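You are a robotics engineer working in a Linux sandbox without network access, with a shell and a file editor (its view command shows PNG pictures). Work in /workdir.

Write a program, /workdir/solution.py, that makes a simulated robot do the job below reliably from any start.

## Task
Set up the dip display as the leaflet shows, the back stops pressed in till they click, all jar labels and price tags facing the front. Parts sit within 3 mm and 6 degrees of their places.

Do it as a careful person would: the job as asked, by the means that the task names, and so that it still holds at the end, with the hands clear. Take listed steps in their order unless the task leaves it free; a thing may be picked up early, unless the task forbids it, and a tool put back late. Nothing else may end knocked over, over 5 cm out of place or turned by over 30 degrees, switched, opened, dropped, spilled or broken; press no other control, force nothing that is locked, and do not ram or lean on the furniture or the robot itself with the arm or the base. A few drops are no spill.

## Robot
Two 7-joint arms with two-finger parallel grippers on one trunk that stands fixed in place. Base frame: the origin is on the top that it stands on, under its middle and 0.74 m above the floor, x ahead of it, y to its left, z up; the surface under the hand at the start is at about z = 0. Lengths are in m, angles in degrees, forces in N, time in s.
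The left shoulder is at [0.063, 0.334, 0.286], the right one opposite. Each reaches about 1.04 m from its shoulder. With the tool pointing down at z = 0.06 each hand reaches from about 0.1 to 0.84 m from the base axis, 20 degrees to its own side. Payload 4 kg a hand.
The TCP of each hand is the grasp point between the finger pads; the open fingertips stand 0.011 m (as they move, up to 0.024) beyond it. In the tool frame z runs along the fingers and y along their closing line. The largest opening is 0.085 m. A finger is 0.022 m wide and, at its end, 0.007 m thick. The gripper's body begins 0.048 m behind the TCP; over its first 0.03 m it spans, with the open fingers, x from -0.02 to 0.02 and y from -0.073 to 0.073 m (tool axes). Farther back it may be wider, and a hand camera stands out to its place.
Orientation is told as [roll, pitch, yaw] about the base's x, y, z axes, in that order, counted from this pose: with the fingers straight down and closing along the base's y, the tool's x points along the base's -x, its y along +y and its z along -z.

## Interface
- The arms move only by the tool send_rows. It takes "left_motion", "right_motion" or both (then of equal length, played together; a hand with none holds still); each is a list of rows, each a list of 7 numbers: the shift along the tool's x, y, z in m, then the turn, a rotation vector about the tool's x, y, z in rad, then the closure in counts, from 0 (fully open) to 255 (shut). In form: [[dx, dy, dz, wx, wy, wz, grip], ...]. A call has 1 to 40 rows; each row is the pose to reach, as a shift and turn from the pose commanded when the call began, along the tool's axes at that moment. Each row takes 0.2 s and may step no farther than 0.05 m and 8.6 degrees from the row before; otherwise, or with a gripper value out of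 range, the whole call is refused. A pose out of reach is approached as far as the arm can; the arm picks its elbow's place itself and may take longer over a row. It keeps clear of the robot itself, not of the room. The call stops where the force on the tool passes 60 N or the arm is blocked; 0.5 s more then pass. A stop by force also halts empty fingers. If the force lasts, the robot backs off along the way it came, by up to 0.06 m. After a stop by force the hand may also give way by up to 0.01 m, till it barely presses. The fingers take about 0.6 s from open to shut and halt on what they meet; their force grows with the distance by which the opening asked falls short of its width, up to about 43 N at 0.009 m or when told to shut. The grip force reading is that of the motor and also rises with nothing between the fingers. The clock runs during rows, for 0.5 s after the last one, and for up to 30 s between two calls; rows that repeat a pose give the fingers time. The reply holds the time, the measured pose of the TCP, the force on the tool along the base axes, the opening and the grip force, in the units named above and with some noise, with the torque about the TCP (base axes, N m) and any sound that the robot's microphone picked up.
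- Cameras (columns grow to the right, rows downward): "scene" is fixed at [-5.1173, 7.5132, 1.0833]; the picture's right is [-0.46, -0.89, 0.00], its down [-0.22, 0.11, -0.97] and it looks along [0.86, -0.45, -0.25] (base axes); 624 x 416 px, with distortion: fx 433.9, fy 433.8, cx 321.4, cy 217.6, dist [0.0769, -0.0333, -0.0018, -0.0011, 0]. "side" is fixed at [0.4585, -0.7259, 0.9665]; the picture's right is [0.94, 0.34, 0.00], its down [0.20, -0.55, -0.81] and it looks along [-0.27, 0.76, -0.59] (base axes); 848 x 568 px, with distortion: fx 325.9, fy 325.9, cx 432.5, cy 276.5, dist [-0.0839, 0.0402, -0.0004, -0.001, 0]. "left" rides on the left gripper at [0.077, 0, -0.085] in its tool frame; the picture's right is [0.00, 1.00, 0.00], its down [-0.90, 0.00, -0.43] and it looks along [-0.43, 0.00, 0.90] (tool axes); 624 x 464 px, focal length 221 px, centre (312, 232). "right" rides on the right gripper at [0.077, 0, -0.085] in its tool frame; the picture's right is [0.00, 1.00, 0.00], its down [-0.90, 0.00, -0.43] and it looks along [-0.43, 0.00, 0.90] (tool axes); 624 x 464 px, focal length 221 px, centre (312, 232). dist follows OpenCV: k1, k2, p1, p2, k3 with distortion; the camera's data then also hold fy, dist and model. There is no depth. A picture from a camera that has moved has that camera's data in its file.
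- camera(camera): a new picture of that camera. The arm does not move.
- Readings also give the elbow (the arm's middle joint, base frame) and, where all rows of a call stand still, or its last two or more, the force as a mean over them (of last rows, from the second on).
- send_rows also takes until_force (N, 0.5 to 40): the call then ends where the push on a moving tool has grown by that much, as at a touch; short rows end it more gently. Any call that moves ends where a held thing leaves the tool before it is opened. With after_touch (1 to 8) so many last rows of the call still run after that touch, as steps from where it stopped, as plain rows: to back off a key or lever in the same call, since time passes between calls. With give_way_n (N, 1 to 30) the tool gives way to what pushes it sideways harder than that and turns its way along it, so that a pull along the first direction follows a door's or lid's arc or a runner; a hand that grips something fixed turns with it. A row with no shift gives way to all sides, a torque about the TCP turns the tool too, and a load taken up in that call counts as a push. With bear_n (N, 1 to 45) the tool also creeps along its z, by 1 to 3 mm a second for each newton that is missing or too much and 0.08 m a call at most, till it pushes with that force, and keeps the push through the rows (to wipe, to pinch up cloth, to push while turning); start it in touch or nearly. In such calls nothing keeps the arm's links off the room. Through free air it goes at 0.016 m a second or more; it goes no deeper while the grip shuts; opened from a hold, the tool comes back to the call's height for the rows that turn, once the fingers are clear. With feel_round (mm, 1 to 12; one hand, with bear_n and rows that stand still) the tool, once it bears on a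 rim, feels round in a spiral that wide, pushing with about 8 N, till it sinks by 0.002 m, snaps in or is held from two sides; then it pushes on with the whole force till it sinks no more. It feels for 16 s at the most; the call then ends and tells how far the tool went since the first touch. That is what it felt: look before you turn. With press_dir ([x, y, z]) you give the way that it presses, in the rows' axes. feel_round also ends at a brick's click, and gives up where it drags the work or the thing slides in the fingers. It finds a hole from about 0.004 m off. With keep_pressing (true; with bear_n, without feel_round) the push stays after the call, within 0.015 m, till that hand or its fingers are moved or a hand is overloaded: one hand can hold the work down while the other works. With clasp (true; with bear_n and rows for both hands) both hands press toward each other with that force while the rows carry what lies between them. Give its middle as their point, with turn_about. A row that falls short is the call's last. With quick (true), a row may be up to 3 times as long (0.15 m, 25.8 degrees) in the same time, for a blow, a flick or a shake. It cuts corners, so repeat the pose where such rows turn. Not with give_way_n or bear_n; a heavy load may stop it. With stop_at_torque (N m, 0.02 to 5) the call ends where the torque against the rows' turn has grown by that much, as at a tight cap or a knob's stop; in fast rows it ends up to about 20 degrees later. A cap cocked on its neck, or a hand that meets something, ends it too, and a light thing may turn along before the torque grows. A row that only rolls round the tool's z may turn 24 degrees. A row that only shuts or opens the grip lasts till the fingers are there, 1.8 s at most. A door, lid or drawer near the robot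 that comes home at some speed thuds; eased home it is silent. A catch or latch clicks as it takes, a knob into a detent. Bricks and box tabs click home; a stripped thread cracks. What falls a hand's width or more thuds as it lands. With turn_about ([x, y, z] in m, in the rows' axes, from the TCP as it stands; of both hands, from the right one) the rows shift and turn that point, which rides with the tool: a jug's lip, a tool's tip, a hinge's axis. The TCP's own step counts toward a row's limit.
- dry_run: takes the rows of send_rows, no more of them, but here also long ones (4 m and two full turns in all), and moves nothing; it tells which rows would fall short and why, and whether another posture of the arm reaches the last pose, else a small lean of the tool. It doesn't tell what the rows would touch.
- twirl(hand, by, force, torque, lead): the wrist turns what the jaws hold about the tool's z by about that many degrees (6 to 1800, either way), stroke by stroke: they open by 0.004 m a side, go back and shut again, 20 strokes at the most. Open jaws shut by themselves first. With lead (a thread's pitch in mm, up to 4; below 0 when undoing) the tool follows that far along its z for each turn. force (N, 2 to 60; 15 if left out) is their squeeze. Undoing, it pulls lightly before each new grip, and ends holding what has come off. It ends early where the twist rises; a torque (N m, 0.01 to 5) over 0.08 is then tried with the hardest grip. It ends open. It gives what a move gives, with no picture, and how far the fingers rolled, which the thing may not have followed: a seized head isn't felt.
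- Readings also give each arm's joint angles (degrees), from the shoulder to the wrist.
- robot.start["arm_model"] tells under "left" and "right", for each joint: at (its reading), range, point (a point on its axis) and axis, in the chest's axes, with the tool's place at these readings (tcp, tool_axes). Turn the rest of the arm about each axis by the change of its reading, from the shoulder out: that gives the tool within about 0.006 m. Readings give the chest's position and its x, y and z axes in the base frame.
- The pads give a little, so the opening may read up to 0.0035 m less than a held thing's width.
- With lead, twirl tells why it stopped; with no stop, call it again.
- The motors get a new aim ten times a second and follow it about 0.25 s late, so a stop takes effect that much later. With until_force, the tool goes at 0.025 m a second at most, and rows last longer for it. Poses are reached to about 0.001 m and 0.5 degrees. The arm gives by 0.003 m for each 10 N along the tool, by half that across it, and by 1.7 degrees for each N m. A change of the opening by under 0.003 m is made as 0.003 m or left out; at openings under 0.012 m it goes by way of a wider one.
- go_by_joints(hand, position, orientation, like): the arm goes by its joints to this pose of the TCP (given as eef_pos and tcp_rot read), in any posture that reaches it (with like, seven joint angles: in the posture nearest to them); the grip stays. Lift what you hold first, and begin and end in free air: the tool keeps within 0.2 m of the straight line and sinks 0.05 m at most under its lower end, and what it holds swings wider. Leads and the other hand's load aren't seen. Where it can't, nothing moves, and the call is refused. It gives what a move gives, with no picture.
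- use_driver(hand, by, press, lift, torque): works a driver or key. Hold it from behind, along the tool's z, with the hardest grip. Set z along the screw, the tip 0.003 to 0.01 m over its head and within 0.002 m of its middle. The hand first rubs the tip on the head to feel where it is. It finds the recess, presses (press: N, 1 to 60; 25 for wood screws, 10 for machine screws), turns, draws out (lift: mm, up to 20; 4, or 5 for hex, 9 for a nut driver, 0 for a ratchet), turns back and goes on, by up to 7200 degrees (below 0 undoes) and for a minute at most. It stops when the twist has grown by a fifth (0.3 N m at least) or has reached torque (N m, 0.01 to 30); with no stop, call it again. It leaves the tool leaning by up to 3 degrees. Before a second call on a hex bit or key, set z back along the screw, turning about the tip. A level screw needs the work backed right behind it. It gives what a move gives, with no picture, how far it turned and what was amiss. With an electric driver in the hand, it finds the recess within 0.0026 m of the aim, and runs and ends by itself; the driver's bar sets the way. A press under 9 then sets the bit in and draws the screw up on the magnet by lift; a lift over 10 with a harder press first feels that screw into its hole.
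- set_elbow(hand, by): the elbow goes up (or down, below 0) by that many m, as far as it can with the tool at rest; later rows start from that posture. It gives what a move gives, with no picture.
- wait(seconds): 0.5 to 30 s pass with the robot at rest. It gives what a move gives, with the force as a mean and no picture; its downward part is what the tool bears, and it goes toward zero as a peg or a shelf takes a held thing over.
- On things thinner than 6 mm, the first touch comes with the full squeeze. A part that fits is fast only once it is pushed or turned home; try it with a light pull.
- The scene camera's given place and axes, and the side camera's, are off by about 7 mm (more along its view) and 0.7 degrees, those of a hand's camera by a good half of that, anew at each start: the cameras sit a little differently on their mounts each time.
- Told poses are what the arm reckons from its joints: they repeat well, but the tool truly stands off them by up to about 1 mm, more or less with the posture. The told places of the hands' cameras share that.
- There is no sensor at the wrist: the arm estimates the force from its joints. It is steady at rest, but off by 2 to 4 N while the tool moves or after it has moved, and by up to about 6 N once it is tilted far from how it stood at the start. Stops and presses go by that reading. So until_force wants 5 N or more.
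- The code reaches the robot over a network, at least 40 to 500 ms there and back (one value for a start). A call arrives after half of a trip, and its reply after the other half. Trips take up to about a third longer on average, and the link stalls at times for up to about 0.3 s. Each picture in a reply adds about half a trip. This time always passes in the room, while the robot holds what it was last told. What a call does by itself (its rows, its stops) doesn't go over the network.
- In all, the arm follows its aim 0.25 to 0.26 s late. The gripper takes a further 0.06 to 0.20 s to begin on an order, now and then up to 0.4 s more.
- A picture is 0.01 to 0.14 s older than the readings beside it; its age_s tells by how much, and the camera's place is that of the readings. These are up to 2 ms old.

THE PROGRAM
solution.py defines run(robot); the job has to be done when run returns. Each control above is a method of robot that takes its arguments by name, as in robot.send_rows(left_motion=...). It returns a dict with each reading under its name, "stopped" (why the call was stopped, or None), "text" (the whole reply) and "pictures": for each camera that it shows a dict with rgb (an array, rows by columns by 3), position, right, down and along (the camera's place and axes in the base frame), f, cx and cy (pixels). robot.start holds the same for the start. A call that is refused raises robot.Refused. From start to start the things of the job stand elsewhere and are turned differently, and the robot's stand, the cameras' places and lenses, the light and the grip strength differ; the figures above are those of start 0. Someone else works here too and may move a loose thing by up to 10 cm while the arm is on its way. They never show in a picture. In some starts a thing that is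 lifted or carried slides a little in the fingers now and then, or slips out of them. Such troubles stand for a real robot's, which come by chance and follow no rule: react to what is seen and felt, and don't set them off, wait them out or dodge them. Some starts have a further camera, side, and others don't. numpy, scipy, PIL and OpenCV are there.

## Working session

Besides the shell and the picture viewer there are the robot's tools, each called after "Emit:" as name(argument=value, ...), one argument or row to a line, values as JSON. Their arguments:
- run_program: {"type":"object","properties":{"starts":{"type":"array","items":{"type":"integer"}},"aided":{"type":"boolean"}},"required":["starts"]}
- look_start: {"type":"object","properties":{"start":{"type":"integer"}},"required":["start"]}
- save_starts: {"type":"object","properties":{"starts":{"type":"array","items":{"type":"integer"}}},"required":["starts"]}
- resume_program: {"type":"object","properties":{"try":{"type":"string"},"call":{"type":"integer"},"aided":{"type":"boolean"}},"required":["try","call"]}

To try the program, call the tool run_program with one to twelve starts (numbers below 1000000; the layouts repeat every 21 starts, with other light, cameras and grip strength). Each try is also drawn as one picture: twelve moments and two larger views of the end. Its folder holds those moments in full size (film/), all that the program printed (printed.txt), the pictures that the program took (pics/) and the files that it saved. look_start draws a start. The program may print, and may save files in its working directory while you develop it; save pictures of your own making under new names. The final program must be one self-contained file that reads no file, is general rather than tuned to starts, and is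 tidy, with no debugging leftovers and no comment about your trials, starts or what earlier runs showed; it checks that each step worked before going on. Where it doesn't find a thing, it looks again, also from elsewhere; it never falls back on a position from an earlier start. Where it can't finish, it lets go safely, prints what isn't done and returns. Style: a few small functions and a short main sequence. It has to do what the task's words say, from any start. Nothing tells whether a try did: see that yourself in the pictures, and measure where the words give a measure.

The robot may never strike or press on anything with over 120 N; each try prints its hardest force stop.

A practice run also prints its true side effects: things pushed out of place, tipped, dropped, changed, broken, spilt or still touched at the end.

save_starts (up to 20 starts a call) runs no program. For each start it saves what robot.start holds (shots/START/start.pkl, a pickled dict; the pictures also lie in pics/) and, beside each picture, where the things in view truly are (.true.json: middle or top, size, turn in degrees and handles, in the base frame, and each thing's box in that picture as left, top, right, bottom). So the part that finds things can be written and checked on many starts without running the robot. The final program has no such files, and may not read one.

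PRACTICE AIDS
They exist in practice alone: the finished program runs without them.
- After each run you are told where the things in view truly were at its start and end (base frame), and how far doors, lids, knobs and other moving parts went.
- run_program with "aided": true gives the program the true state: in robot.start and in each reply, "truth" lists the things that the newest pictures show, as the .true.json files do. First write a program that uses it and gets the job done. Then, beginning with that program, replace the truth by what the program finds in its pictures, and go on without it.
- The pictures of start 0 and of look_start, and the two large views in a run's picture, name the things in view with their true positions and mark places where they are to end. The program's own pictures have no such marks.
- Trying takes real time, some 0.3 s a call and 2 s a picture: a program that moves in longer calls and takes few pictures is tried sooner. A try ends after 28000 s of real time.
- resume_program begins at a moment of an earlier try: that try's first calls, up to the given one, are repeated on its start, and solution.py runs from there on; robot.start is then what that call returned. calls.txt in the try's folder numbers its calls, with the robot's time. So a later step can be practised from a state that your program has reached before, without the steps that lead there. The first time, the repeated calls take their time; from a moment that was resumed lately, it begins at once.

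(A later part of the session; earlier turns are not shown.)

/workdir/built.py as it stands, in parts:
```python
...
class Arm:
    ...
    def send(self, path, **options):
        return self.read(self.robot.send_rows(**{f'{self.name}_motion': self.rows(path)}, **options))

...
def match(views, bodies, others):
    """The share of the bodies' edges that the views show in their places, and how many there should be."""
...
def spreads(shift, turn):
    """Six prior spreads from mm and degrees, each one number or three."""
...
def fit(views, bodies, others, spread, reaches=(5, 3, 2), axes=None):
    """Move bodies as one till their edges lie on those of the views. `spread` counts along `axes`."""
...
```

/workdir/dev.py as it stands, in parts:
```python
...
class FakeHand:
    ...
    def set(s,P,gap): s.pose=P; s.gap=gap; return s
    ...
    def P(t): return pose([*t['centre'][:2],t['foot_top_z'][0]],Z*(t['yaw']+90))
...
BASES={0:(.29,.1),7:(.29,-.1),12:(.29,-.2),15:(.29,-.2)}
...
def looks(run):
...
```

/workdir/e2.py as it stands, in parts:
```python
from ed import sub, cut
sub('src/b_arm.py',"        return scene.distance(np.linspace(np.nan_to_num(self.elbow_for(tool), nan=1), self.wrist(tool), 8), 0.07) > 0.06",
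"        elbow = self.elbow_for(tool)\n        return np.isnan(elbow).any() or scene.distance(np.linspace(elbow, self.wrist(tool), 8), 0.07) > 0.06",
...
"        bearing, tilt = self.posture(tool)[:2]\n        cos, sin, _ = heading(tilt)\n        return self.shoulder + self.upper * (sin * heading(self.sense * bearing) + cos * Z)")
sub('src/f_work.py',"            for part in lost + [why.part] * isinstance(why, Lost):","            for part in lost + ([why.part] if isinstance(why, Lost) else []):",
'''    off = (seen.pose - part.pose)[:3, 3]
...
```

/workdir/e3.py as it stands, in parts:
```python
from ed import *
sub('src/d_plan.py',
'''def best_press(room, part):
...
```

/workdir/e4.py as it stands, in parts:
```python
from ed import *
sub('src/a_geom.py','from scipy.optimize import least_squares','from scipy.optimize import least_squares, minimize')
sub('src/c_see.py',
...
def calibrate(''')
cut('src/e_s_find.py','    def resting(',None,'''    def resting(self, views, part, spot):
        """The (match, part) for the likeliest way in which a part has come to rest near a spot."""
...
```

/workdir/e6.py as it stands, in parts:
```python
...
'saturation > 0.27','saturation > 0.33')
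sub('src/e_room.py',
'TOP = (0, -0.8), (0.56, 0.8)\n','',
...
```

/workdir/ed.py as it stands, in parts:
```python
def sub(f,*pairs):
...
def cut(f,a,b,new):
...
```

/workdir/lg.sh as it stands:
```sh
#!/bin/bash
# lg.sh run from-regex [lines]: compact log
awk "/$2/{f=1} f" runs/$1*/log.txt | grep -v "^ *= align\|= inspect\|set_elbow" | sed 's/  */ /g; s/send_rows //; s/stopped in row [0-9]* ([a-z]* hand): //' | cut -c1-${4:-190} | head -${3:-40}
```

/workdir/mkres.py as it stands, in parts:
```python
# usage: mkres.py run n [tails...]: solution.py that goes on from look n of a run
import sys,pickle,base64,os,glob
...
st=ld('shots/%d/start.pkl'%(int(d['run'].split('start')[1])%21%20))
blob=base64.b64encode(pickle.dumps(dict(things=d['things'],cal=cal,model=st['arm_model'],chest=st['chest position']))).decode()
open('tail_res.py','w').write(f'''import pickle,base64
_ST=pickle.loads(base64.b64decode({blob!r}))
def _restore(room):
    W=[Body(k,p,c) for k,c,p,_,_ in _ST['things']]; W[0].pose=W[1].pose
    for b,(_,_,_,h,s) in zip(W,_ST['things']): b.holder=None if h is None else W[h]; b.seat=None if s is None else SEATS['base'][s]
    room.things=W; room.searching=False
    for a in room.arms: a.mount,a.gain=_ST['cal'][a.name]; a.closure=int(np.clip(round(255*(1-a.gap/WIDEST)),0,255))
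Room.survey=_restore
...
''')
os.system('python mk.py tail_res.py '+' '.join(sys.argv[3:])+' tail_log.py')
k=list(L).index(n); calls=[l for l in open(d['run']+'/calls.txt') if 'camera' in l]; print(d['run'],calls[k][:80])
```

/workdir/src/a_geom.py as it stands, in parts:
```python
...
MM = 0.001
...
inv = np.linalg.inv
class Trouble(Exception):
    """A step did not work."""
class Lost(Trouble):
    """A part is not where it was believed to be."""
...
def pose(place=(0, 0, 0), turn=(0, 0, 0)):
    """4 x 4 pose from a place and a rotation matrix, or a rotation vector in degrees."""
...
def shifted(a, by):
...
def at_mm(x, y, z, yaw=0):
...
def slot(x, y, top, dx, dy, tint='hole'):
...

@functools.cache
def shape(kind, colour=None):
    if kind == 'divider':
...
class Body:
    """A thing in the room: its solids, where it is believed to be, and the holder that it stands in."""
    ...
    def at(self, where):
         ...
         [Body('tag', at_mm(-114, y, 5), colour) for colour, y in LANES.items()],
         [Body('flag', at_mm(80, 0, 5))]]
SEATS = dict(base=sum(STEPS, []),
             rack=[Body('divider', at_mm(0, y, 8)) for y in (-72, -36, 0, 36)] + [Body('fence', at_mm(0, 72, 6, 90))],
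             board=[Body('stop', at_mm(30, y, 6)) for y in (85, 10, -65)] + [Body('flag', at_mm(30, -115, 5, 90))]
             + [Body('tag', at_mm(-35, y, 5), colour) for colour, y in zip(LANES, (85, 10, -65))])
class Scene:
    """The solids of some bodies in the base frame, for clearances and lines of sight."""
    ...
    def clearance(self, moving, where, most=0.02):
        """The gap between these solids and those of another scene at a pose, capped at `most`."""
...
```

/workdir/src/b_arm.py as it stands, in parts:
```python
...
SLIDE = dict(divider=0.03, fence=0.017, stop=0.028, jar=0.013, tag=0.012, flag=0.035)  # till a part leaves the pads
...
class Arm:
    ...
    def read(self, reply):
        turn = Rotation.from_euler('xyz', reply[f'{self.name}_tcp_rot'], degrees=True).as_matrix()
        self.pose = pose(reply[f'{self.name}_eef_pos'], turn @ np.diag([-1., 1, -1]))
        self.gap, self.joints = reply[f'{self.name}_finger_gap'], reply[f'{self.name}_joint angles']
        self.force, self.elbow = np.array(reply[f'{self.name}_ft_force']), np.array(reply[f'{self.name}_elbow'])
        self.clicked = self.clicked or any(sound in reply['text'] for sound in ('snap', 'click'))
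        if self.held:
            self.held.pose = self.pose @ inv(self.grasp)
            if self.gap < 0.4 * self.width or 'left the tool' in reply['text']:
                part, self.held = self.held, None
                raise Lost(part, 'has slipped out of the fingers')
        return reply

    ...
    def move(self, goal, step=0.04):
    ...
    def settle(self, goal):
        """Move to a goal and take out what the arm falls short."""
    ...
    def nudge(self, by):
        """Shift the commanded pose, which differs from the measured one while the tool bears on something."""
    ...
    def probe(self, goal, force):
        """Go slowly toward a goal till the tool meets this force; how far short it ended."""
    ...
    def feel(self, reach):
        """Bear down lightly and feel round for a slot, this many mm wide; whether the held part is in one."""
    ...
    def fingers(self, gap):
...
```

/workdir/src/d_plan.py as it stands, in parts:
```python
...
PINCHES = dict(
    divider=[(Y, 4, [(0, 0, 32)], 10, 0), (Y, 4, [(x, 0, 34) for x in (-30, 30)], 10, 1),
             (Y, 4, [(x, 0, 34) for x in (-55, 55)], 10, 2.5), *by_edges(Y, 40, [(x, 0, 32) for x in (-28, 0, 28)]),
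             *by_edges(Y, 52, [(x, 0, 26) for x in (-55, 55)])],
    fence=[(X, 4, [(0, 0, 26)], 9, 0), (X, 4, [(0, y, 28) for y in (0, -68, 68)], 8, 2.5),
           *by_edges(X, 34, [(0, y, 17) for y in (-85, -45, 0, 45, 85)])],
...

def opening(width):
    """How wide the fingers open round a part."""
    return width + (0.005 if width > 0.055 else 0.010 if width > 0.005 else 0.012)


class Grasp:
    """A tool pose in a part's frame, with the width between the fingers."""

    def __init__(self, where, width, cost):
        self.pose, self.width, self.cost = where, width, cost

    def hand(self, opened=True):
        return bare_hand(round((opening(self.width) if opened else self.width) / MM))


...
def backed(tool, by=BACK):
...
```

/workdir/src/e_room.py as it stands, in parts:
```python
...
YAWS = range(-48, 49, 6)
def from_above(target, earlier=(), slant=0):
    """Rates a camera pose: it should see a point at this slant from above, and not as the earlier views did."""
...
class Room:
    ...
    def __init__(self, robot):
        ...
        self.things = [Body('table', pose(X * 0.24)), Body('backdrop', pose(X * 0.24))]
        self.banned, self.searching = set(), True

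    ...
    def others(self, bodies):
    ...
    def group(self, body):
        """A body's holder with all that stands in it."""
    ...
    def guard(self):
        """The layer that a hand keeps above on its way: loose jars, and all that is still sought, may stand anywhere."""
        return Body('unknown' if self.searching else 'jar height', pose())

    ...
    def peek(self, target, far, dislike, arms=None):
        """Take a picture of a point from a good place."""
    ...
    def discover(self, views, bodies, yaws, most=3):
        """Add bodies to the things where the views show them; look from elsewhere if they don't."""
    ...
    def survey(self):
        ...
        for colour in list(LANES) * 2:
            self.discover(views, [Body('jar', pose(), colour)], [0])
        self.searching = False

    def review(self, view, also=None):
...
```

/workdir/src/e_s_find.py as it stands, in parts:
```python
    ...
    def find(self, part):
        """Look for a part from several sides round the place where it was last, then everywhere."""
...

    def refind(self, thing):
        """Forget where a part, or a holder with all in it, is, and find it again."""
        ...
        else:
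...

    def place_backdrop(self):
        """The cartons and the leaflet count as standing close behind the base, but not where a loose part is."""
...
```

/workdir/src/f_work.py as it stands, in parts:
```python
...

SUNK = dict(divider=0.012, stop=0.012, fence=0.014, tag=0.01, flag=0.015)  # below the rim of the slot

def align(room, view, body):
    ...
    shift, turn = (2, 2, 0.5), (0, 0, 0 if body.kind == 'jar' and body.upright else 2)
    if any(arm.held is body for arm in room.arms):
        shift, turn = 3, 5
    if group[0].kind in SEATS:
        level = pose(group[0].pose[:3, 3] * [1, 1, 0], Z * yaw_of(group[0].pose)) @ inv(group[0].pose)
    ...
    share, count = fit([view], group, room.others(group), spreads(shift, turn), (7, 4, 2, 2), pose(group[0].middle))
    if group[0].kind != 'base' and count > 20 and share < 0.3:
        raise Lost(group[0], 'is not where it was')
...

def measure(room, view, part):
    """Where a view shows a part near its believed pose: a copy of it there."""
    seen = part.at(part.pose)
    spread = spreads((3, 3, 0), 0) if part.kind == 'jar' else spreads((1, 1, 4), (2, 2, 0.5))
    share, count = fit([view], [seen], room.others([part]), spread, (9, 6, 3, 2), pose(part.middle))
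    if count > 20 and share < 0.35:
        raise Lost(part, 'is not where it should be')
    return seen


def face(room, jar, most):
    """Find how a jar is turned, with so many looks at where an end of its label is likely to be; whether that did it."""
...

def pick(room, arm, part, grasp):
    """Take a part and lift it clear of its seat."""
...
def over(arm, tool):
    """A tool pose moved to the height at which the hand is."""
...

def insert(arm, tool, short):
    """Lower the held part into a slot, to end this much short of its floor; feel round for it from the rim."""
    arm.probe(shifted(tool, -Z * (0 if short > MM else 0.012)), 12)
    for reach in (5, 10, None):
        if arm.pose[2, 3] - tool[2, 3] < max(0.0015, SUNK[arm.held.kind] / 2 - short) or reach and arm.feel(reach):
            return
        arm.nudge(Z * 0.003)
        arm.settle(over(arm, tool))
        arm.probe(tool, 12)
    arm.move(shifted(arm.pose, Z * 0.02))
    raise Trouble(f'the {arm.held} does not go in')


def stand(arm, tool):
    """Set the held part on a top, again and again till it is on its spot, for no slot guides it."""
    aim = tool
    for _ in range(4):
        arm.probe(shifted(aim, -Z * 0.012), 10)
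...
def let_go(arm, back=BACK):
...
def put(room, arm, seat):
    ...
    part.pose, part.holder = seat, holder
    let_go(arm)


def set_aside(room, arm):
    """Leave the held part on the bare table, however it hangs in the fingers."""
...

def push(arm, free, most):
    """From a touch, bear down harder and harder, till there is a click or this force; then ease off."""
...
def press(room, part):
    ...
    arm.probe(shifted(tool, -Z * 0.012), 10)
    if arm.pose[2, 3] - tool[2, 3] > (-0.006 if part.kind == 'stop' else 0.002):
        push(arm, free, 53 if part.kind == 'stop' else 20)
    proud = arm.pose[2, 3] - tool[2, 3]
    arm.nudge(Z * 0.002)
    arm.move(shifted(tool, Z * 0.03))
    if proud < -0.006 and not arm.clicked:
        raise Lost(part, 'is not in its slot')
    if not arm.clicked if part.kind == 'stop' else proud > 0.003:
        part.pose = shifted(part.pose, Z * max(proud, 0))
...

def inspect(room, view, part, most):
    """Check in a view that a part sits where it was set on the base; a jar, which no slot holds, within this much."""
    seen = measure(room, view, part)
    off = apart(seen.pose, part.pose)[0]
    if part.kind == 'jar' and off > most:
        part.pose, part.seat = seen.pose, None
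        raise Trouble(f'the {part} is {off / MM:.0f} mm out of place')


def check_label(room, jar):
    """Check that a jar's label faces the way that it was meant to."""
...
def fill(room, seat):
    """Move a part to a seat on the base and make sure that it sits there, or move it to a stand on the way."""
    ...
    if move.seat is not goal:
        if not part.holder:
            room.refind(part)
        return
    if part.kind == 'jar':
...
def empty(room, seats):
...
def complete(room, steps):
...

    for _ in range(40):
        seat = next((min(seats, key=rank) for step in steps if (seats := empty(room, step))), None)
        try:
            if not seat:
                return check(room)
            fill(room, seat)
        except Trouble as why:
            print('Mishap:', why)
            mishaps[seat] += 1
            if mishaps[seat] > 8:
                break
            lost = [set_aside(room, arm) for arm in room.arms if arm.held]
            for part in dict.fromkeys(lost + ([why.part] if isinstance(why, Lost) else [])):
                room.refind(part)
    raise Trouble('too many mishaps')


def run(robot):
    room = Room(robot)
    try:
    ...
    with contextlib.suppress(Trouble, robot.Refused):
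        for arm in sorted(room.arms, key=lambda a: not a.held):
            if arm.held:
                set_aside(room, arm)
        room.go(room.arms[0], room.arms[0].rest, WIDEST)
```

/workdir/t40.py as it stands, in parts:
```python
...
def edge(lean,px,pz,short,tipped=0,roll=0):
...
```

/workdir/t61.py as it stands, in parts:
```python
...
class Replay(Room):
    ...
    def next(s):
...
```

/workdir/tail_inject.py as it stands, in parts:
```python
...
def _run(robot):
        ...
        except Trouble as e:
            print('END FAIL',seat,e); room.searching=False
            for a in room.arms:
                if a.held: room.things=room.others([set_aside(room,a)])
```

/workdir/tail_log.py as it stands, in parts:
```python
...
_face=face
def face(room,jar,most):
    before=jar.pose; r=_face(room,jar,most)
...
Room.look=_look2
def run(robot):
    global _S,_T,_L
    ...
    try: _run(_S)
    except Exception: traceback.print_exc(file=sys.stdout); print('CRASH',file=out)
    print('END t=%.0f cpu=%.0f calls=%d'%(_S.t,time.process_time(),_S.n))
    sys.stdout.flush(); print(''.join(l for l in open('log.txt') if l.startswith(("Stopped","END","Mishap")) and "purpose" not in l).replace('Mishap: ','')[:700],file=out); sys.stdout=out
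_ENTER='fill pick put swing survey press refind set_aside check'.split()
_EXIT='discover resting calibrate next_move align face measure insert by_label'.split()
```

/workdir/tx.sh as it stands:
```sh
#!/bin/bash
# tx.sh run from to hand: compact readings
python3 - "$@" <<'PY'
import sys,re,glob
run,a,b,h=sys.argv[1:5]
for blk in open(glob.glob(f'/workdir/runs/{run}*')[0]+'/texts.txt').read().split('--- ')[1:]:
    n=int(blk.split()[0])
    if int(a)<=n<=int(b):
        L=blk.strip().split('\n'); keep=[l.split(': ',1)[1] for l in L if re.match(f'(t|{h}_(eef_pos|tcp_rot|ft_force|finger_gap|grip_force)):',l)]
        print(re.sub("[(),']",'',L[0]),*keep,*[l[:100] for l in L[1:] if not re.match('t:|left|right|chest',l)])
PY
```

View /workdir/m1.png

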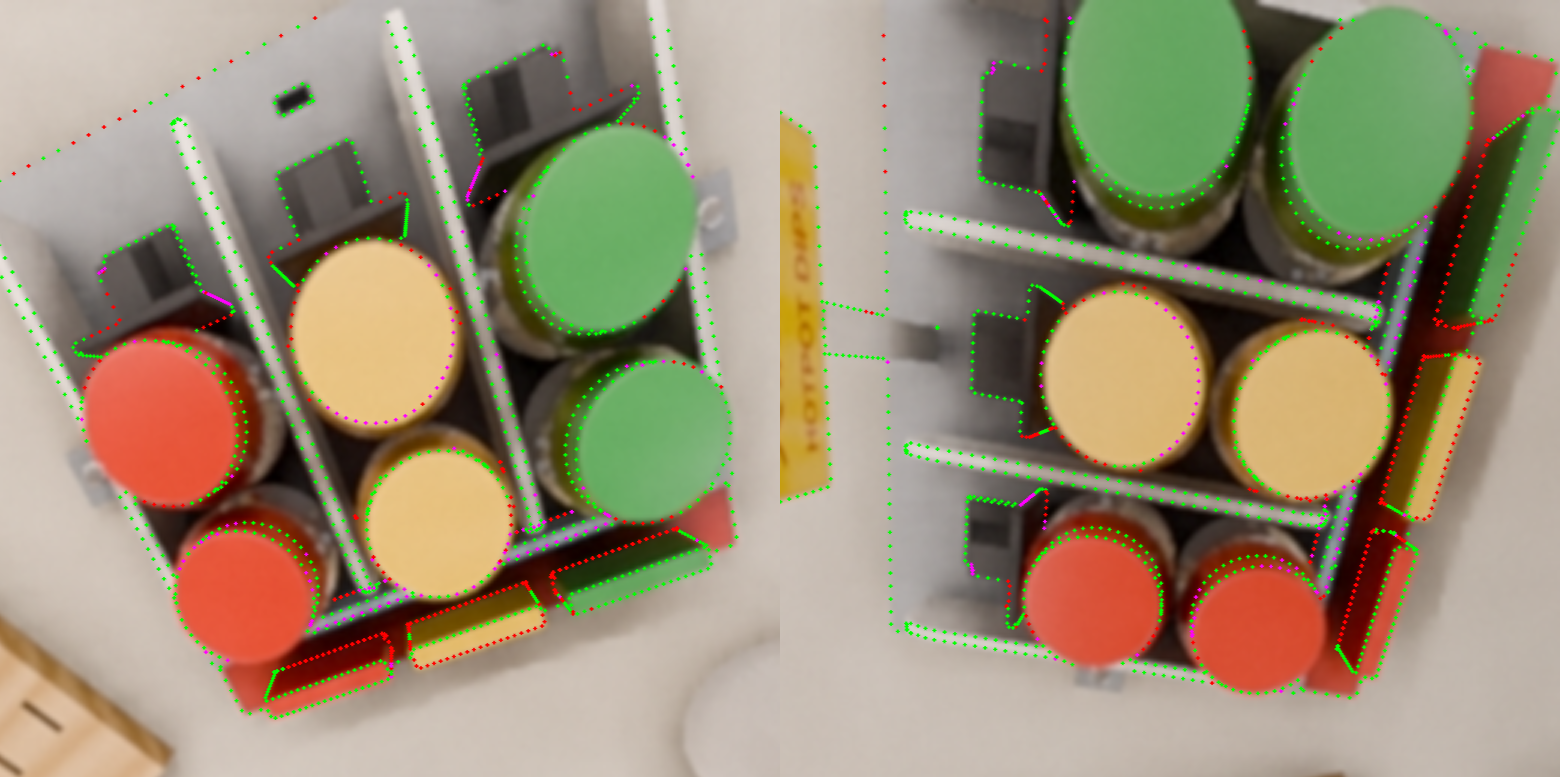

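```bash
cd /workdir && ./lg.sh 029_start154 "slipped" 34 200; grep -n "look #" runs/029_start154/log.txt | sed -n 20,32p | cut -c1-100
```

```text
 !! put: Lost the divider has slipped out of the fingers
!! fill: Lost the divider has slipped out of the fingers
Mishap: the divider has slipped out of the fingers
> refind #163 t=275 divider@[289.4 -65.7 133.5]/-0
 look #168 right (peek) 
 look #171 right (peek) 
 look #174 right (peek) 
 look #177 right (peek) 
 = resting [] divider@[289.4 -65.7 133.5]/-0 [282.5 -66.9 32.5] -> divider@[257.2 -46.1 22.5]/21 up[-0. 1. 0.] (7.8s)
> fill #177 t=290 divider@[ 0. 34. 8.]/0
 = next_move divider@[257.2 -46.1 22.5]/21 up[-0. 1. 0.] [290.5 -66. 8.4]/0.0 -> 13.8 divider@[257.2 -46.1 22.5]/21 up[-0. 1. 0.] right grasp(w4 [ 0. 0. 47.] lean0) [290.5 -66. 8.4]/0.0 10.5 divider@[
 > pick #177 t=290 left divider@[257.2 -46.1 22.5]/21 up[-0. 1. 0.] grasp(w52 [55. 20. 26.] lean90)
 #185 t=343 left 12 [318.2 -49.8 87.1] F [1.8, 0.0, 0.5] gap 0.062 
 look #186 left (pick) divider true-est [ 0.5 -0.6 -0.5] yaw 12.8 tilt 90
 = measure divider@[258.3 -45.9 22.7]/21 up[-0. 1. 0.] -> divider@[258.4 -45.9 22.5]/21 up[0. 1. 0.01] (0.1s)
 #188 t=346 left 10 [318.6 -50.5 42.2] F [1.0, -0.4, -0.7] gap 0.062 
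 !! pick: Trouble the fingers missed the divider
!! fill: Trouble the fingers missed the divider
Mishap: the fingers missed the divider
> fill #194 t=354 divider@[ 0. 102. 8.]/0
 = next_move divider@[258.3 -45.9 22.7]/21 up[-0. 1. 0.] [290.4 2. 8.3]/0.0 -> 14.8 divider@[258.3 -45.9 22.7]/21 up[-0. 1. 0.] right grasp(w4 [-5. 0. 46.] lean20) [290.4 2. 8.3]/0.0 10.8 divider@[258
 > pick #194 t=354 left divider@[258.3 -45.9 22.7]/21 up[-0. 1. 0.] grasp(w40 [28. 22. 32.] lean90)
 #199 t=389 left 12 [296.1 -65.7 88.7] F [1.5, 0.0, 0.4] gap 0.0505 
 look #200 left (pick) divider true-est [-1.7 -0.8 -0.7] yaw 10.9 tilt 90
 = measure divider@[258. -46.4 22.7]/20 up[-0. 1. 0.] -> divider@[257.9 -46.5 22.2]/20 up[-0. 1. 0.01] (0.1s)
 #202 t=392 left 10 [295.6 -66.9 45.4] F [0.7, -0.1, 0.2] gap 0.0505 
 #206 t=396 left [295.3 -68.2 48. ] F [1.2, 0.3, -0.8] gap 0.0099 the force on the tool passed its limit at 60 N (the readings are from after the stop) 
 !! pick: Trouble the fingers missed the divider
!! fill: Trouble the fingers missed the divider
Mishap: the fingers missed the divider
> fill #208 t=399 divider@[ 0. 102. 8.]/0
 = next_move divider@[258. -46.4 22.7]/20 up[-0. 1. 0.] [290.4 2. 8.3]/0.0 -> 16.2 divider@[258. -46.4 22.7]/20 up[-0. 1. 0.] left grasp(w4 [-3. 0. 46.] lean10) [290.4 2. 8.3]/0.0 12.2 divider@[258. -
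 > pick #208 t=399 right divider@[258. -46.4 22.7]/20 up[-0. 1. 0.] grasp(w52 [55. 20. 26.] lean90)
 #219 t=459 right 12 [318.3 -52.1 86.7] F [-1.5, -1.7, 1.8] gap 0.062 
70:  look #135 left (press) divider true-est [-0.6  0.  -0.2] yaw -0.1 tilt 0
78:  look #153 right (pick) divider true-est [-0.7 -0.1 -0.2] yaw 0.1 tilt 0
88: look #168 right (peek) 
89: look #171 right (peek) 
90: look #174 right (peek) 
91: look #177 right (peek) 
97:  look #186 left (pick) divider true-est [ 0.5 -0.6 -0.5] yaw 12.8 tilt 90
108:  look #200 left (pick) divider true-est [-1.7 -0.8 -0.7] yaw 10.9 tilt 90
120:  look #220 right (pick) divider true-est [ 1.3 -7.1 -0.7] yaw 12.3 tilt 90
127: look #226 right (peek) 
128: look #229 right (peek) 
129: look #232 right (peek) 
130: look #235 right (peek) 
```

```bash
cd /workdir && awk '/does not go in/{print NR; exit}' runs/029_start106/log.txt | xargs -I{} sh -c 'sed -n "$(({}-14)),$(({}+26))p" runs/029_start106/log.txt' | sed 's/  */ /g; s/send_rows //; s/stopped in row [0-9]* ([a-z]* hand): //' | cut -c1-200
```

```text
 look #175 left (pick) divider true-est [0.1 0. 0.6] yaw -0.4 tilt 0
 = align divider@[192. 60.9 7.4]/27 -> [0.7 0.6 0.6]/-0.0 (0.1s)
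 = measure divider@[192.7 61.5 7.6]/27 -> divider@[192.8 60.9 9.2]/27 (0.1s)
 #177 t=260 left 10 [192.7 61.1 54.9] F [0.4, 1.4, 0.9] gap 0.0161 
 > put #182 t=266 left [ 240. -148.1 7.7]/-0.0
 #186 t=275 left 12 [ 240.2 -149.1 104.9] F [-0.5, 0.6, 2.0] gap 0.0038 
 look #187 left (put) divider* true-est [ -1.9 0.1 -25.8] yaw 0.4 tilt 1
 = align base@[ 240. -250.1 -0.3]/-0 -> [0.4 0.6 0.4]/-0.1 (0.2s)
 #192 t=280 left 12 [ 240.9 -148.5 80.1] F [0.8, -0.5, 1.3] gap 0.0038 touch 
 #193 t=298 left feel [ 241.2 -145.8 79.3] F [-4.3, -0.6, 6.9] gap 0.0046 
 #198 t=302 left 12 [ 241.1 -147.8 79.3] F [1.9, -1.1, 2.5] gap 0.0038 touch 
 #199 t=319 left feel [ 242.2 -145.7 78.6] F [-1.3, -1.4, 8.1] gap 0.0046 
 #204 t=324 left 12 [ 241.3 -147.9 78.6] F [-1.1, 0.9, 4.1] gap 0.0038 touch 
 #209 t=329 left 12 [ 241.2 -148.4 78.6] F [-0.6, 0.4, 1.5] gap 0.0038 touch 
 !! insert: Trouble the divider does not go in
 !! put: Trouble the divider does not go in
 > put #210 t=330 left [192. 60.9 7.4]/27.4
 #214 t=337 left 12 [191.5 61.6 104. ] F [0.3, 0.5, 0.7] gap 0.0038 
 look #215 left (put) divider* true-est [ -2.1 -1.8 -23.9] yaw -0.5 tilt 0
 = align rack@[209.3 29.5 -0.4]/27 -> [ 0.1 -0. 0.1]/0.0 (0.1s)
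 #220 t=342 left 12 [192.2 61.7 78.2] F [1.6, 2.0, 2.3] gap 0.0038 touch 
 #221 t=359 left feel [189.1 65.8 77.7] F [0.3, 1.3, 10.0] gap 0.0038 
 #226 t=364 left 12 [191.4 61. 77.8] F [-2.9, 4.8, 1.3] gap 0.0046 touch 
 #227 t=381 left feel [196.3 54.8 76.8] F [4.3, 5.7, 5.3] gap 0.0046 
 #232 t=386 left 12 [190.9 61. 76.9] F [-0.4, -2.3, 1.8] gap 0.0038 touch 
 #237 t=390 left 12 [191.8 59.8 76.7] F [-1.9, 1.7, 3.5] gap 0.0038 touch 
 !! insert: Trouble the divider does not go in
 !! put: Trouble the divider does not go in
!! fill: Trouble the divider does not go in
Mishap: the divider does not go in
> set_aside #238 t=391 left
 #242 t=399 left 12 [399.3 119.6 140.5] F [-0.3, 0.8, 1.6] gap 0.0038 
 #243 t=403 left 8 [399.8 118.9 68.8] F [-1.2, 0.3, 1.5] gap 0.0038 touch 
= set_aside -> divider@[400.4 119.2 22.7]/27 (0.1s)
> refind #245 t=406 divider@[400.4 119.2 22.7]/27
 look #250 left (peek) 
 look #253 left (peek) 
 look #256 left (peek) 
 #257 t=419 set_elbow left 0.021522211077976028 [305.7 -5.3 227.9] F [-0.4, -1.2, 1.6] gap 0.0851 
 look #260 left (peek) 
 = resting [] divider@[400.4 119.2 22.7]/27 [383.5 86. 32.4] -> None (6.1s)
```

```bash
cd /workdir && ./lg.sh 029_start137 "> fill.*flag" 22 200; cat > t72.py <<'E'
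from dev import *
for r in sorted(glob.glob('runs/02[2-9]*')+glob.glob('runs/03*')):
    try: L=looks(r)
    except Exception: continue
    if not L: continue
    d=L[list(L)[-1]]
    if not any(k=='flag' and s is not None and s is not False for k,c,p,h,s in d['things']): continue
    B=BASES.get(int(r.split('start')[1])%21)
    for t in d['truth']:
        if 'flag' in t['name']: print(r,np.round((np.array(t['centre'])-[B[0]+.08,B[1],0])*1000,1),t['yaw'],t['tilt'],t['foot_top_z'])
E
python t72.py
```

```text
> fill #784 t=1162 flag@[80. 0. 5.]/0
 = next_move flag@[ 184.3 -209.6 5.1]/92 [370.6 200. 4.1]/-0.1 -> 1.07 flag@[ 184.3 -209.6 5.1]/92 left grasp(w4 [ 0. 0. 145.] lean0) [370.6 200. 4.1]/-0.1 None (0.1s)
 > pick #784 t=1162 left flag@[ 184.3 -209.6 5.1]/92 grasp(w4 [ 0. 0. 145.] lean0)
 look #796 left (pick) flag true-est [-0.1 -2.3 0.4] yaw 0.2 tilt 2
 = measure flag@[ 184. -211.5 4.3]/91 -> flag@[ 180.9 -209.7 6.7]/92 (0.0s)
 #798 t=1199 left 10 [ 183.9 -210.5 148.4] F [-0.6, -0.2, 0.3] gap 0.0161 
 > put #803 t=1205 left [370.6 200. 4.1]/-0.1
 #807 t=1214 left 12 [370.6 200. 208.3] F [-2.2, -0.8, 1.0] gap 0.0048 
 look #808 left (put) flag* true-est [-0.4 0.6 1.8] yaw -0.0 tilt 0
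 #813 t=1221 left 12 [369.9 199.4 162.9] F [-1.6, -1.5, 0.9] gap 0.0048 touch 
 #814 t=1239 left feel [369.9 193.7 148.7] F [-0.2, 2.9, 7.6] gap 0.0048 
 #819 t=1244 left 12 [369.8 197.9 148.8] F [-1.1, -6.0, -0.6] gap 0.0048 
 = insert left [370.2 199. 149.3]/-90.2 0 -> None (0.0s)
> check #824 t=1251 
 look #829 left (peek) flag true-est [2.7 1.1 1.8] yaw 0.2 tilt 3
 = measure divider@[290.3 97.3 7.6]/-0 -> divider@[289.8 96.7 9.4]/-0 (0.0s)
 = measure divider@[290.6 165.3 7.6]/-0 -> divider@[289.6 159.8 10.3]/-0 up[-0.01 -0.11 0.99] (0.1s)
 = measure divider@[290.8 233.3 7.7]/-0 -> divider@[290.3 239.5 10.1]/0 up[-0.01 0.13 0.99] (0.1s)
 = measure divider@[291.1 301.3 7.7]/-0 -> divider@[291.4 301.6 7.5]/-0 (0.0s)
 = measure fence@[203.7 199.6 5.4]/-0 -> fence@[203.1 199.1 8.4]/-0 (0.0s)
 = measure flag@[370.7 199. 4.9]/-0 -> flag@[380.7 199.7 2.1]/-0 (0.0s)
 = measure red tag@[177. 267.7 4.3]/-0 -> red tag@[176.4 267.5 3.9]/0 (0.0s)
runs/023_start22 [ 0.  0. 84.] -90.0 0 [0.006, 0.161]
runs/023_start26 [ 2.  0. 84.] -90.0 1 [0.006, 0.161]
runs/026_start70 [ 0.  0. 84.] -90.0 0 [0.006, 0.161]
runs/026_start73 [ 0.  0. 84.] -90.0 0 [0.006, 0.161]
runs/026_start75 [ 0.  0. 84.] -90.0 0 [0.006, 0.161]
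runs/026_start78 [ 0.  0. 84.] -90.0 0 [0.006, 0.161]
runs/028_start84 [ 0.  0. 84.] 89.0 0 [0.006, 0.161]
runs/029_start109 [ 0.  0. 84.] -90.0 0 [0.006, 0.161]
runs/029_start120 [ 0.  0. 84.] -90.0 0 [0.006, 0.161]
runs/029_start123 [ 0.  0. 84.] -90.0 0 [0.006, 0.161]
runs/029_start129 [ 0.  0. 84.] -90.0 0 [0.006, 0.161]
runs/029_start137 [ 3.  0. 84.] -90.0 3 [0.006, 0.161]
runs/029_start142 [ 0.  0. 84.] -90.0 0 [0.006, 0.161]
runs/030_start117 [ 0.  0. 84.] -90.0 0 [0.006, 0.161]
```

```bash
cd /workdir && python - <<'E'
from ed import *
sub('src/a_geom.py',"[Body('flag', at_mm(80, 0, 5))]]","[Body('flag', at_mm(80, 0, 6))]]")
sub('src/b_arm.py',"""                part, self.held = self.held, None
""","""                part, self.held = self.held, None
                self.fingers(opening(self.width))
""","""@functools.cache
def bare_hand""",'''def opening(width):
    """How wide the fingers open round a part."""
    return width + (0.005 if width > 0.055 else 0.010 if width > 0.005 else 0.012)


@functools.cache
def bare_hand''')
cut('src/d_plan.py','def opening(width)','class Grasp','')
sub('src/e_room.py',"self.banned, self.searching = set(), True","self.banned, self.missing = set(), []",
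"Body('unknown' if self.searching else 'jar height', pose())","Body('jar height' if sum(b.kind in PINCHES for b in self.things) == len(SEATS['base']) else 'unknown', pose())",
"""            self.discover(views, [Body('jar', pose(), colour)], [0])
        self.searching = False
""","""            self.discover(views, [Body('jar', pose(), colour)], [0])
""")
cut('src/e_s_find.py','    def refind','    def place_backdrop','''    def forget(self, thing):
        """Count a part, or a holder with all in it, as missing."""
        if thing in self.things:
            self.missing.append(self.group(thing) if thing.kind in SEATS else [thing])
            self.things = self.others(self.missing[-1])

    def refind(self):
        """Find again all that is missing."""
        while self.missing:
            thing, *_ = group = self.missing[0]
            if thing.kind in SEATS:
                view = self.peek(thing.middle, 0.3, from_above(thing.middle))
                self.discover([view], [b.at(inv(thing.pose) @ b.pose) for b in group], YAWS)
            else:
                self.find(thing)
            self.missing.pop(0)

''')
f='src/f_work.py'
sub(f,"flag=0.015)","flag=0.014)",
"""    if any(arm.held is body for arm in room.arms):
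        shift, turn = 3, 5
""","""    if held := any(arm.held is body for arm in room.arms):
        shift, turn = 3, 5
""","if group[0].kind != 'base' and count > 20","if not held and group[0].kind != 'base' and count > 20",
"""    measure(room, view, part)
    tool = part.pose @ grasp.pose
    arm.move(backed(tool, 0.025))
    if arm.probe(tool, 10) < 0.003:
        arm.settle(tool)
        arm.fingers(0)
""","""    if part.holder:
        measure(room, view, part)
    tool = part.pose @ grasp.pose
    arm.move(backed(tool, 0.025))
    if arm.probe(tool, 10) < 0.003:
        arm.settle(tool)
        if not part.upright:
            touch_down(room, arm, part)
        arm.fingers(0)
""",'''def pick(room''','''def touch_down(room, arm, part):
    """Fingertips that are just above the top on which a part lies go on till they touch it, to get all of a thin edge."""
    lower = shifted(arm.pose, -Z * 0.0045)
    tops = Scene([b for b in room.things if b.kind in ('table', *SEATS)])
    if tops.clearance(bare_hand(round(arm.gap / MM)), lower, MM) < 0:
        arm.probe(lower, 6)


def pick(room''',
"""        if not part.holder:
            room.refind(part)
""","""        if not part.holder:
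            room.forget(part)
""","""    let_go(arm)
    return part
""","""    let_go(arm)
    room.forget(part)
""")
sub(f,"def touch_down(room, arm, part)","def touch_down(room, arm)","touch_down(room, arm, part)","touch_down(room, arm)")
cut(f,"def measure(","def face(",'''def measure(room, view, part):
    """Where a view shows a part near its believed pose: a copy of it there. The flag can only lean in its slot."""
    seen, axes = part.at(part.pose), part.pose if part.kind == 'flag' else pose(part.middle)
    spread = dict(jar=((3, 3, 0), 0), flag=(0.3, (0.5, 3, 1))).get(part.kind, ((1, 1, 4), (2, 2, 0.5)))
    share, count = fit([view], [seen], room.others([part]), spreads(*spread), (9, 6, 3, 2), axes)
    if count > 20 and max(share, match([view], [part], room.others([part]))[0]) < 0.35:
        raise Lost(part, 'is not where it should be')
    return seen


''')
cut(f,"def insert(","def stand(",'''def insert(arm, tool, short):
    """Lower the held part into a slot, to end this much short of its floor, and feel round if it ends higher.

    A part that sinks no farther then has slid in the fingers and is in all the same."""
    arm.probe(shifted(tool, -Z * (0 if short > MM else 0.012)), 12)
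    for reach in (5, 10):
        if arm.pose[2, 3] - tool[2, 3] < max(0.0015, SUNK[arm.held.kind] / 2 - short) or arm.feel(reach):
            return
        arm.nudge(Z * 0.003)
        arm.settle(over(arm, tool))
        arm.probe(tool, 12)
    if arm.pose[2, 3] - tool[2, 3] > SLIDE[arm.held.kind] + 0.003:
        arm.move(shifted(arm.pose, Z * 0.02))
        raise Trouble(f'the {arm.held} does not go in')


''')
sub(f,"if arm.pose[2, 3] - tool[2, 3] > (-0.006 if part.kind == 'stop' else 0.002):\n        push(arm, free, 53 if part.kind == 'stop' else 20)\n",
"""proud = arm.pose[2, 3] - tool[2, 3]
    if part.kind == 'stop' and abs(proud) < 0.006:
        push(arm, free, 53)
    elif proud > 0.002:
        push(arm, free, 20)
""")
cut(f,"def inspect(","def check_label",'''def inspect(room, view, part, most):
    """Check in a view that a part sits where it was set; one that no slot holds tight, within this much."""
    seen = measure(room, view, part)
    off = np.linalg.norm(seen.middle - part.middle)
    if part.kind in ('jar', 'flag') and off > most:
        part.pose, part.seat = seen.pose, None
        raise Trouble(f'the {part} is {off / MM:.0f} mm out of place')


''')
cut(f,"    for _ in range(40):","def run(",'''    for _ in range(40):
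        seat = next((min(seats, key=rank) for step in steps if (seats := empty(room, step))), None)
        try:
            free_hands(room)
            room.refind()
            if not seat:
                return check(room)
            fill(room, seat)
        except (Trouble, room.robot.Refused) as why:
            print('Mishap:', why)
            mishaps[seat] += 1
            if isinstance(why, Lost):
                room.forget(why.part)
            if mishaps[seat] > 9:
                break
    raise Trouble('too many mishaps')


''')
sub(f,"""        for arm in sorted(room.arms, key=lambda a: not a.held):
            if arm.held:
                set_aside(room, arm)
""","""        free_hands(room)
""","def push(",'''def free_hands(room):
    for arm in room.arms:
        if arm.held:
            set_aside(room, arm)


def push(''')
sub('tail_log.py',"press refind set_aside","press find set_aside")
sub('mkres.py',"room.things=W; room.searching=False","""room.things=W
    for k,c,p in _ST['lost']: room.missing.append([Body(k,p,c)])""","dict(things=d['things'],","dict(lost=lost,things=d['things'],","blob=","""import collections,numpy as np
have=collections.Counter((k,c) for k,c,*_ in d['things']); lost=[]
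for m in [m for m in L if m<n][::-1]:
    miss=collections.Counter((k,c) for k,c,*_ in L[m]['things'])-have
    if miss:
        v=d['told']; spot=eval(os.environ.get('AT','0,0')); P=np.eye(4); P[:2,3]=spot
        lost=[(k,c,P) for k,c in miss]; break
blob=""")
sub('tail_inject.py',"""print('END FAIL',seat,e); room.searching=False
            for a in room.arms:
                if a.held: room.things=room.others([set_aside(room,a)])""","""print('END FAIL',seat,e); free_hands(room); room.missing=[]""")
E
cat > tail_short.py <<'E'
def _stop(room): raise KeyboardInterrupt
check=_stop
E
sed -i 's/except Exception: traceback/except KeyboardInterrupt: pass\n    except Exception: traceback/' tail_log.py
AT=0.289,-0.066 python mkres.py 029_start154 168 tail_short.py
```

```text
/workdir/runs/029_start154 168 280.0 s camera
```

Emit:
resume_program(
  try="029_start154",
  call=163,
  aided=true,
)

```text
start 154: the program ran to its end; ended at 462 s after 112 calls; force stops 0; side effects: none; picture: runs/031_start154/film.png
truly, at the start (base frame, m): lane divider middle [0.186, 0.193, 0.034], turned -90.0 degrees; lane divider middle [0.186, 0.157, 0.034], turned -90.0 degrees; lane divider middle [0.186, 0.121, 0.034], turned -90.0 degrees; lane divider middle [0.186, 0.085, 0.034], turned -90.0 degrees; front fence middle [0.186, 0.229, 0.023], turned 0.0 degrees; red price tag middle [0.185, -0.346, 0.026], turned -94.0 degrees; red bean curd jar middle [0.335, -0.395, 0.037], turned -130.0 degrees; red bean curd jar middle [0.501, -0.439, 0.037], turned -10.0 degrees; yellow price tag middle [0.179, -0.421, 0.026], turned -94.0 degrees; yellow sesame dip jar middle [0.345, -0.492, 0.037], turned -63.0 degrees; yellow sesame dip jar middle [0.445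, -0.303, 0.037], turned -115.0 degrees; green price tag middle [0.174, -0.496, 0.026], turned -94.0 degrees; green chive dip jar middle [0.337, -0.3, 0.037], turned -25.0 degrees; green chive dip jar middle [0.42, -0.395, 0.037], turned -130.0 degrees; offer flag middle [0.236, -0.551, 0.083], turned -4.0 degrees; back stop middle [0.249, -0.351, 0.037], turned -94.0 degrees
truly, at the end (base frame, m): lane divider middle [0.29, 0.002, 0.034], turned -90.0 degrees; lane divider middle [0.29, -0.066, 0.034], turned -90.0 degrees; lane divider middle [0.29, -0.134, 0.034], turned -90.0 degrees; lane divider middle [0.29, -0.202, 0.034], turned -90.0 degrees; front fence middle [0.186, 0.229, 0.023], turned 0.0 degrees; red price tag middle [0.185, -0.346, 0.026], turned -94.0 degrees; red bean curd jar middle [0.335, -0.395, 0.037], turned -130.0 degrees; red bean curd jar middle [0.501, -0.439, 0.037], turned -10.0 degrees; yellow price tag middle [0.179, -0.421, 0.026], turned -94.0 degrees; yellow sesame dip jar middle [0.345, -0.492, 0.037], turned -63.0 degrees; yellow sesame dip jar middle [0.445, -0.303, 0.037], turned -115.0 degrees; green price tag middle [0.174, -0.496, 0.026], turned -94.0 degrees; green chive dip jar middle [0.337, -0.3, 0.037], turned -25.0 degrees; green chive dip jar middle [0.42, -0.395, 0.037], turned -130.0 degrees; offer flag middle [0.236, -0.551, 0.083], turned -4.0 degrees; back stop middle [0.249, -0.351, 0.037], turned -94.0 degrees
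END t=462 cpu=43 calls=112
```

```bash
cd /workdir && ./lg.sh 031_start154 "resting" 50 200
```

```text
 = resting [] divider@[289. -66. 0.]/0 [281.8 -66.4 32.6] -> divider@[257. -45.8 22.7]/21 up[-0. 1. 0.] (7.4s)
> fill #14 t=292 divider@[ 0. 34. 8.]/0
 = next_move divider@[257. -45.8 22.7]/21 up[-0. 1. 0.] [290.5 -66. 8.4]/0.0 -> 13.7 divider@[257. -45.8 22.7]/21 up[-0. 1. 0.] right grasp(w4 [ 0. 0. 47.] lean0) [290.5 -66. 8.4]/0.0 10.4 divider@[25
 > pick #14 t=292 left divider@[257. -45.8 22.7]/21 up[-0. 1. 0.] grasp(w52 [55. 20. 26.] lean90)
 #22 t=344 left 12 [317.9 -50.5 87.1] F [0.2, 0.5, 0.7] gap 0.062 
 look #23 left (pick) divider true-est [ 0.6 -1. -0.7] yaw 12.9 tilt 90
 #25 t=348 left 10 [319.3 -50.3 42.5] F [1.3, 0.3, 0.4] gap 0.062 
 #28 t=350 left 6 [319.3 -50.6 38.5] F [1.3, 0.9, 1.4] gap 0.062 
 > pick #33 t=358 right divider@[359.6 18. 222. ]/0 up[-0. 0.71 0.71] grasp(w4 [ 0. 0. 47.] lean0)
 look #39 right (pick) divider true-est [-0.7 -0.6 -0.3] yaw -0.2 tilt 45
 #41 t=372 right 10 [362.5 -15.4 254.6] F [-0.8, -3.7, -0.5] gap 0.0158 
 > put #48 t=381 right [290.5 -66. 8.4]/0.0
 #55 t=396 right 12 [289.8 -65.3 104.9] F [-1.7, -1.1, 1.0] gap 0.004 
 look #56 right (put) divider* true-est [-3. -0.7 -0.4] yaw 0.2 tilt 4
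 #61 t=403 right 12 [292.5 -65.6 55.9] F [2.5, -1.4, -0.9] gap 0.004 touch 
 = insert right [289.7 -65.6 54.6]/0.0 5.55e-17 -> None (0.0s)
 > press #63 t=406 divider@[289.8 -65.6 8.1]/0
 #68 t=410 right 12 [289.6 -65. 114.2] F [-0.7, -1.1, 0.6] gap 0.0 
 look #69 right (press) divider true-est [ 0.2 -0.4 -0.1] yaw -0.0 tilt 0
 #73 t=415 right 10 [289.3 -64.5 83.9] F [-1.2, -1.8, 1.2] gap 0.0 touch 
> fill #75 t=417 divider@[ 0. 102. 8.]/0
 = next_move divider@[186. 193.2 8.2]/-0 [289.6 2.3 8. ]/0.0 -> 0.000157 divider@[186. 193.2 8.2]/-0 right grasp(w4 [ 0. 0. 47.] lean0) [289.6 2.3 8. ]/0.0 None (0.0s)
 > pick #75 t=417 right divider@[186. 193.2 8.2]/-0 grasp(w4 [ 0. 0. 47.] lean0)
 #80 t=425 right 12 [185.5 193.3 99.3] F [-0.5, -1.5, 1.6] gap 0.0158 
 look #81 right (pick) divider true-est [-0. -0.3 -0.2] yaw 0.1 tilt 0
 = measure divider@[186.7 193.2 8.2]/-0 -> divider@[186.7 193.2 9.5]/-0 (0.1s)
 #83 t=428 right 10 [187. 193.8 55.3] F [-1.3, -0.9, 0.2] gap 0.0158 
 > put #88 t=433 right [289.6 2.3 8. ]/0.0
 #92 t=441 right 12 [289.3 2.4 103.9] F [-1.4, -1.3, 1.0] gap 0.004 
 look #93 right (put) divider* true-est [-0.4 -0.4 -0.2] yaw 0.1 tilt 0
 #98 t=448 right 12 [289.4 2.5 53.8] F [-1.2, -1.0, 0.4] gap 0.004 touch 
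 = insert right [288.6 2.7 54.1]/0.1 0 -> None (0.0s)
 > press #100 t=450 divider@[289.7 2.6 8.4]/0
 #105 t=454 right 12 [289.9 2.7 114.5] F [-0.4, -1.3, -0.4] gap 0.0 
 look #106 right (press) divider true-est [ 0.3 -0.7 -0.4] yaw -0.1 tilt 0
 #110 t=460 right 10 [289.5 3.3 83.9] F [-1.5, -2.4, 0.1] gap 0.0 touch 
> check #112 t=462 
END t=462 cpu=43 calls=112
```

```bash
cd /workdir && ./tx.sh 031_start154 25 31 left | cut -c1-170; AT=0.40,0.119 python mkres.py 029_start106 250 tail_short.py
```

```text
25 send_rows [left_motion 6 until_force 10] 347.7 [0.3193, -0.0503, 0.0425] [0.1, -0.1, -158.9] [1.3, 0.3, 0.4] 0.062 0.0
26 send_rows [left_motion 1] 348.5 [0.3193, -0.0506, 0.0429] [-0.3, 0.2, -158.9] [1.6, 0.6, 0.0] 0.062 0.1
27 send_rows [left_motion 1] 349.5 [0.3192, -0.0507, 0.0429] [0.1, -0.1, -158.9] [1.4, 0.7, 0.3] 0.062 0.0
28 send_rows [left_motion 1 until_force 6] 350.5 [0.3193, -0.0506, 0.0385] [0.1, -0.1, -158.9] [1.3, 0.9, 1.4] 0.062 0.0
29 send_rows [left_motion 2] 352.4 [0.3196, -0.0516, 0.0404] [0.1, 0.0, -159.0] [2.7, 1.2, 2.7] 0.0521 50.9
30 send_rows [left_motion 4] 353.9 [0.3179, -0.0496, 0.0661] [0.1, 0.1, -158.9] [1.4, 0.3, -1.4] 0.0521 50.0
31 dry_run [left_motion 12] every row is in reach
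/workdir/runs/029_start106 250 410.7 s camera
```

Emit:
resume_program(
  try="029_start106",
  call=245,
  aided=true,
)

```text
start 106: the program ran to its end; ended at 1152 s after 401 calls; force stops 0; side effects: none; picture: runs/032_start106/film.png
truly, at the start (base frame, m): lane divider middle [0.192, 0.061, 0.034], turned -63.0 degrees; lane divider middle [0.208, 0.029, 0.034], turned -63.0 degrees; lane divider middle [0.225, -0.003, 0.034], turned -63.0 degrees; lane divider middle [0.242, -0.035, 0.034], turned -63.0 degrees; front fence middle [0.175, 0.093, 0.023], turned 27.0 degrees; red price tag middle [0.068, -0.484, 0.026], turned -83.0 degrees; red bean curd jar middle [0.285, -0.545, 0.037], turned -130.0 degrees; red bean curd jar middle [0.437, -0.655, 0.037], turned -21.0 degrees; yellow price tag middle [0.078, -0.559, 0.026], turned -83.0 degrees; yellow sesame dip jar middle [0.268, -0.642, 0.037], turned -74.0 degrees; yellow sesame dip jar middle [0.389, -0.426, 0.037], turned -88.0 degrees; green price tag middle [0.088, -0.633, 0.026], turned -83.0 degrees; green chive dip jar middle [0.258, -0.45, 0.037], turned -31.0 degrees; green chive dip jar middle [0.44, -0.558, 0.037], turned -126.0 degrees; offer flag middle [0.159, -0.675, 0.083], turned 7.0 degrees; back stop middle [0.133, -0.476, 0.037], turned -83.0 degrees
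truly, at the end (base frame, m): lane divider middle [0.272, -0.148, 0.046], turned 90.0 degrees; lane divider middle [0.24, -0.216, 0.034], turned -90.0 degrees; lane divider middle [0.24, -0.284, 0.034], turned -90.0 degrees; lane divider middle [0.24, -0.352, 0.034], turned -90.0 degrees; front fence middle [0.173, 0.092, 0.023], turned 27.0 degrees; red price tag middle [0.068, -0.484, 0.026], turned -83.0 degrees; red bean curd jar middle [0.285, -0.545, 0.037], turned -130.0 degrees; red bean curd jar middle [0.437, -0.655, 0.037], turned -21.0 degrees; yellow price tag middle [0.078, -0.559, 0.026], turned -83.0 degrees; yellow sesame dip jar middle [0.268, -0.642, 0.037], turned -74.0 degrees; yellow sesame dip jar middle [0.389, -0.426, 0.037], turned -88.0 degrees; green price tag middle [0.088, -0.633, 0.026], turned -83.0 degrees; green chive dip jar middle [0.258, -0.45, 0.037], turned -31.0 degrees; green chive dip jar middle [0.44, -0.558, 0.037], turned -126.0 degrees; offer flag middle [0.159, -0.675, 0.083], turned 7.0 degrees; back stop middle [0.133, -0.476, 0.037], turned -83.0 degrees
cannot find the divider
cannot find the divider
END t=1152 cpu=174 calls=401
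```

```bash
cd /workdir && ./lg.sh 032_start106 "> find" 24 200
```

```text
> find #0 t=0 divider@[400. 119. 0.]/0
 look #5 left (peek) 
 look #8 left (peek) 
 look #11 left (peek) 
 look #15 left (peek) 
 = resting [] divider@[400. 119. 0.]/0 [383.1 85.6 32.6] -> None (8.9s)
 look #18 left (sweep) 
 look #21 left (sweep) 
 look #25 left (sweep) 
 look #31 right (sweep) 
 look #34 right (sweep) 
 look #37 right (sweep) 
 look #41 right (peek) 
 look #45 right (peek) 
 look #48 right (peek) 
 = resting [] divider@[400. 119. 0.]/0 [378.9 79.7 16.8] -> None (9.5s)
 look #55 left (sweep) 
 look #58 left (sweep) 
 look #62 left (sweep) 
 look #69 right (sweep) 
 look #72 right (sweep) 
 look #75 right (sweep) 
 look #79 right (peek) 
 look #83 right (peek) 
```

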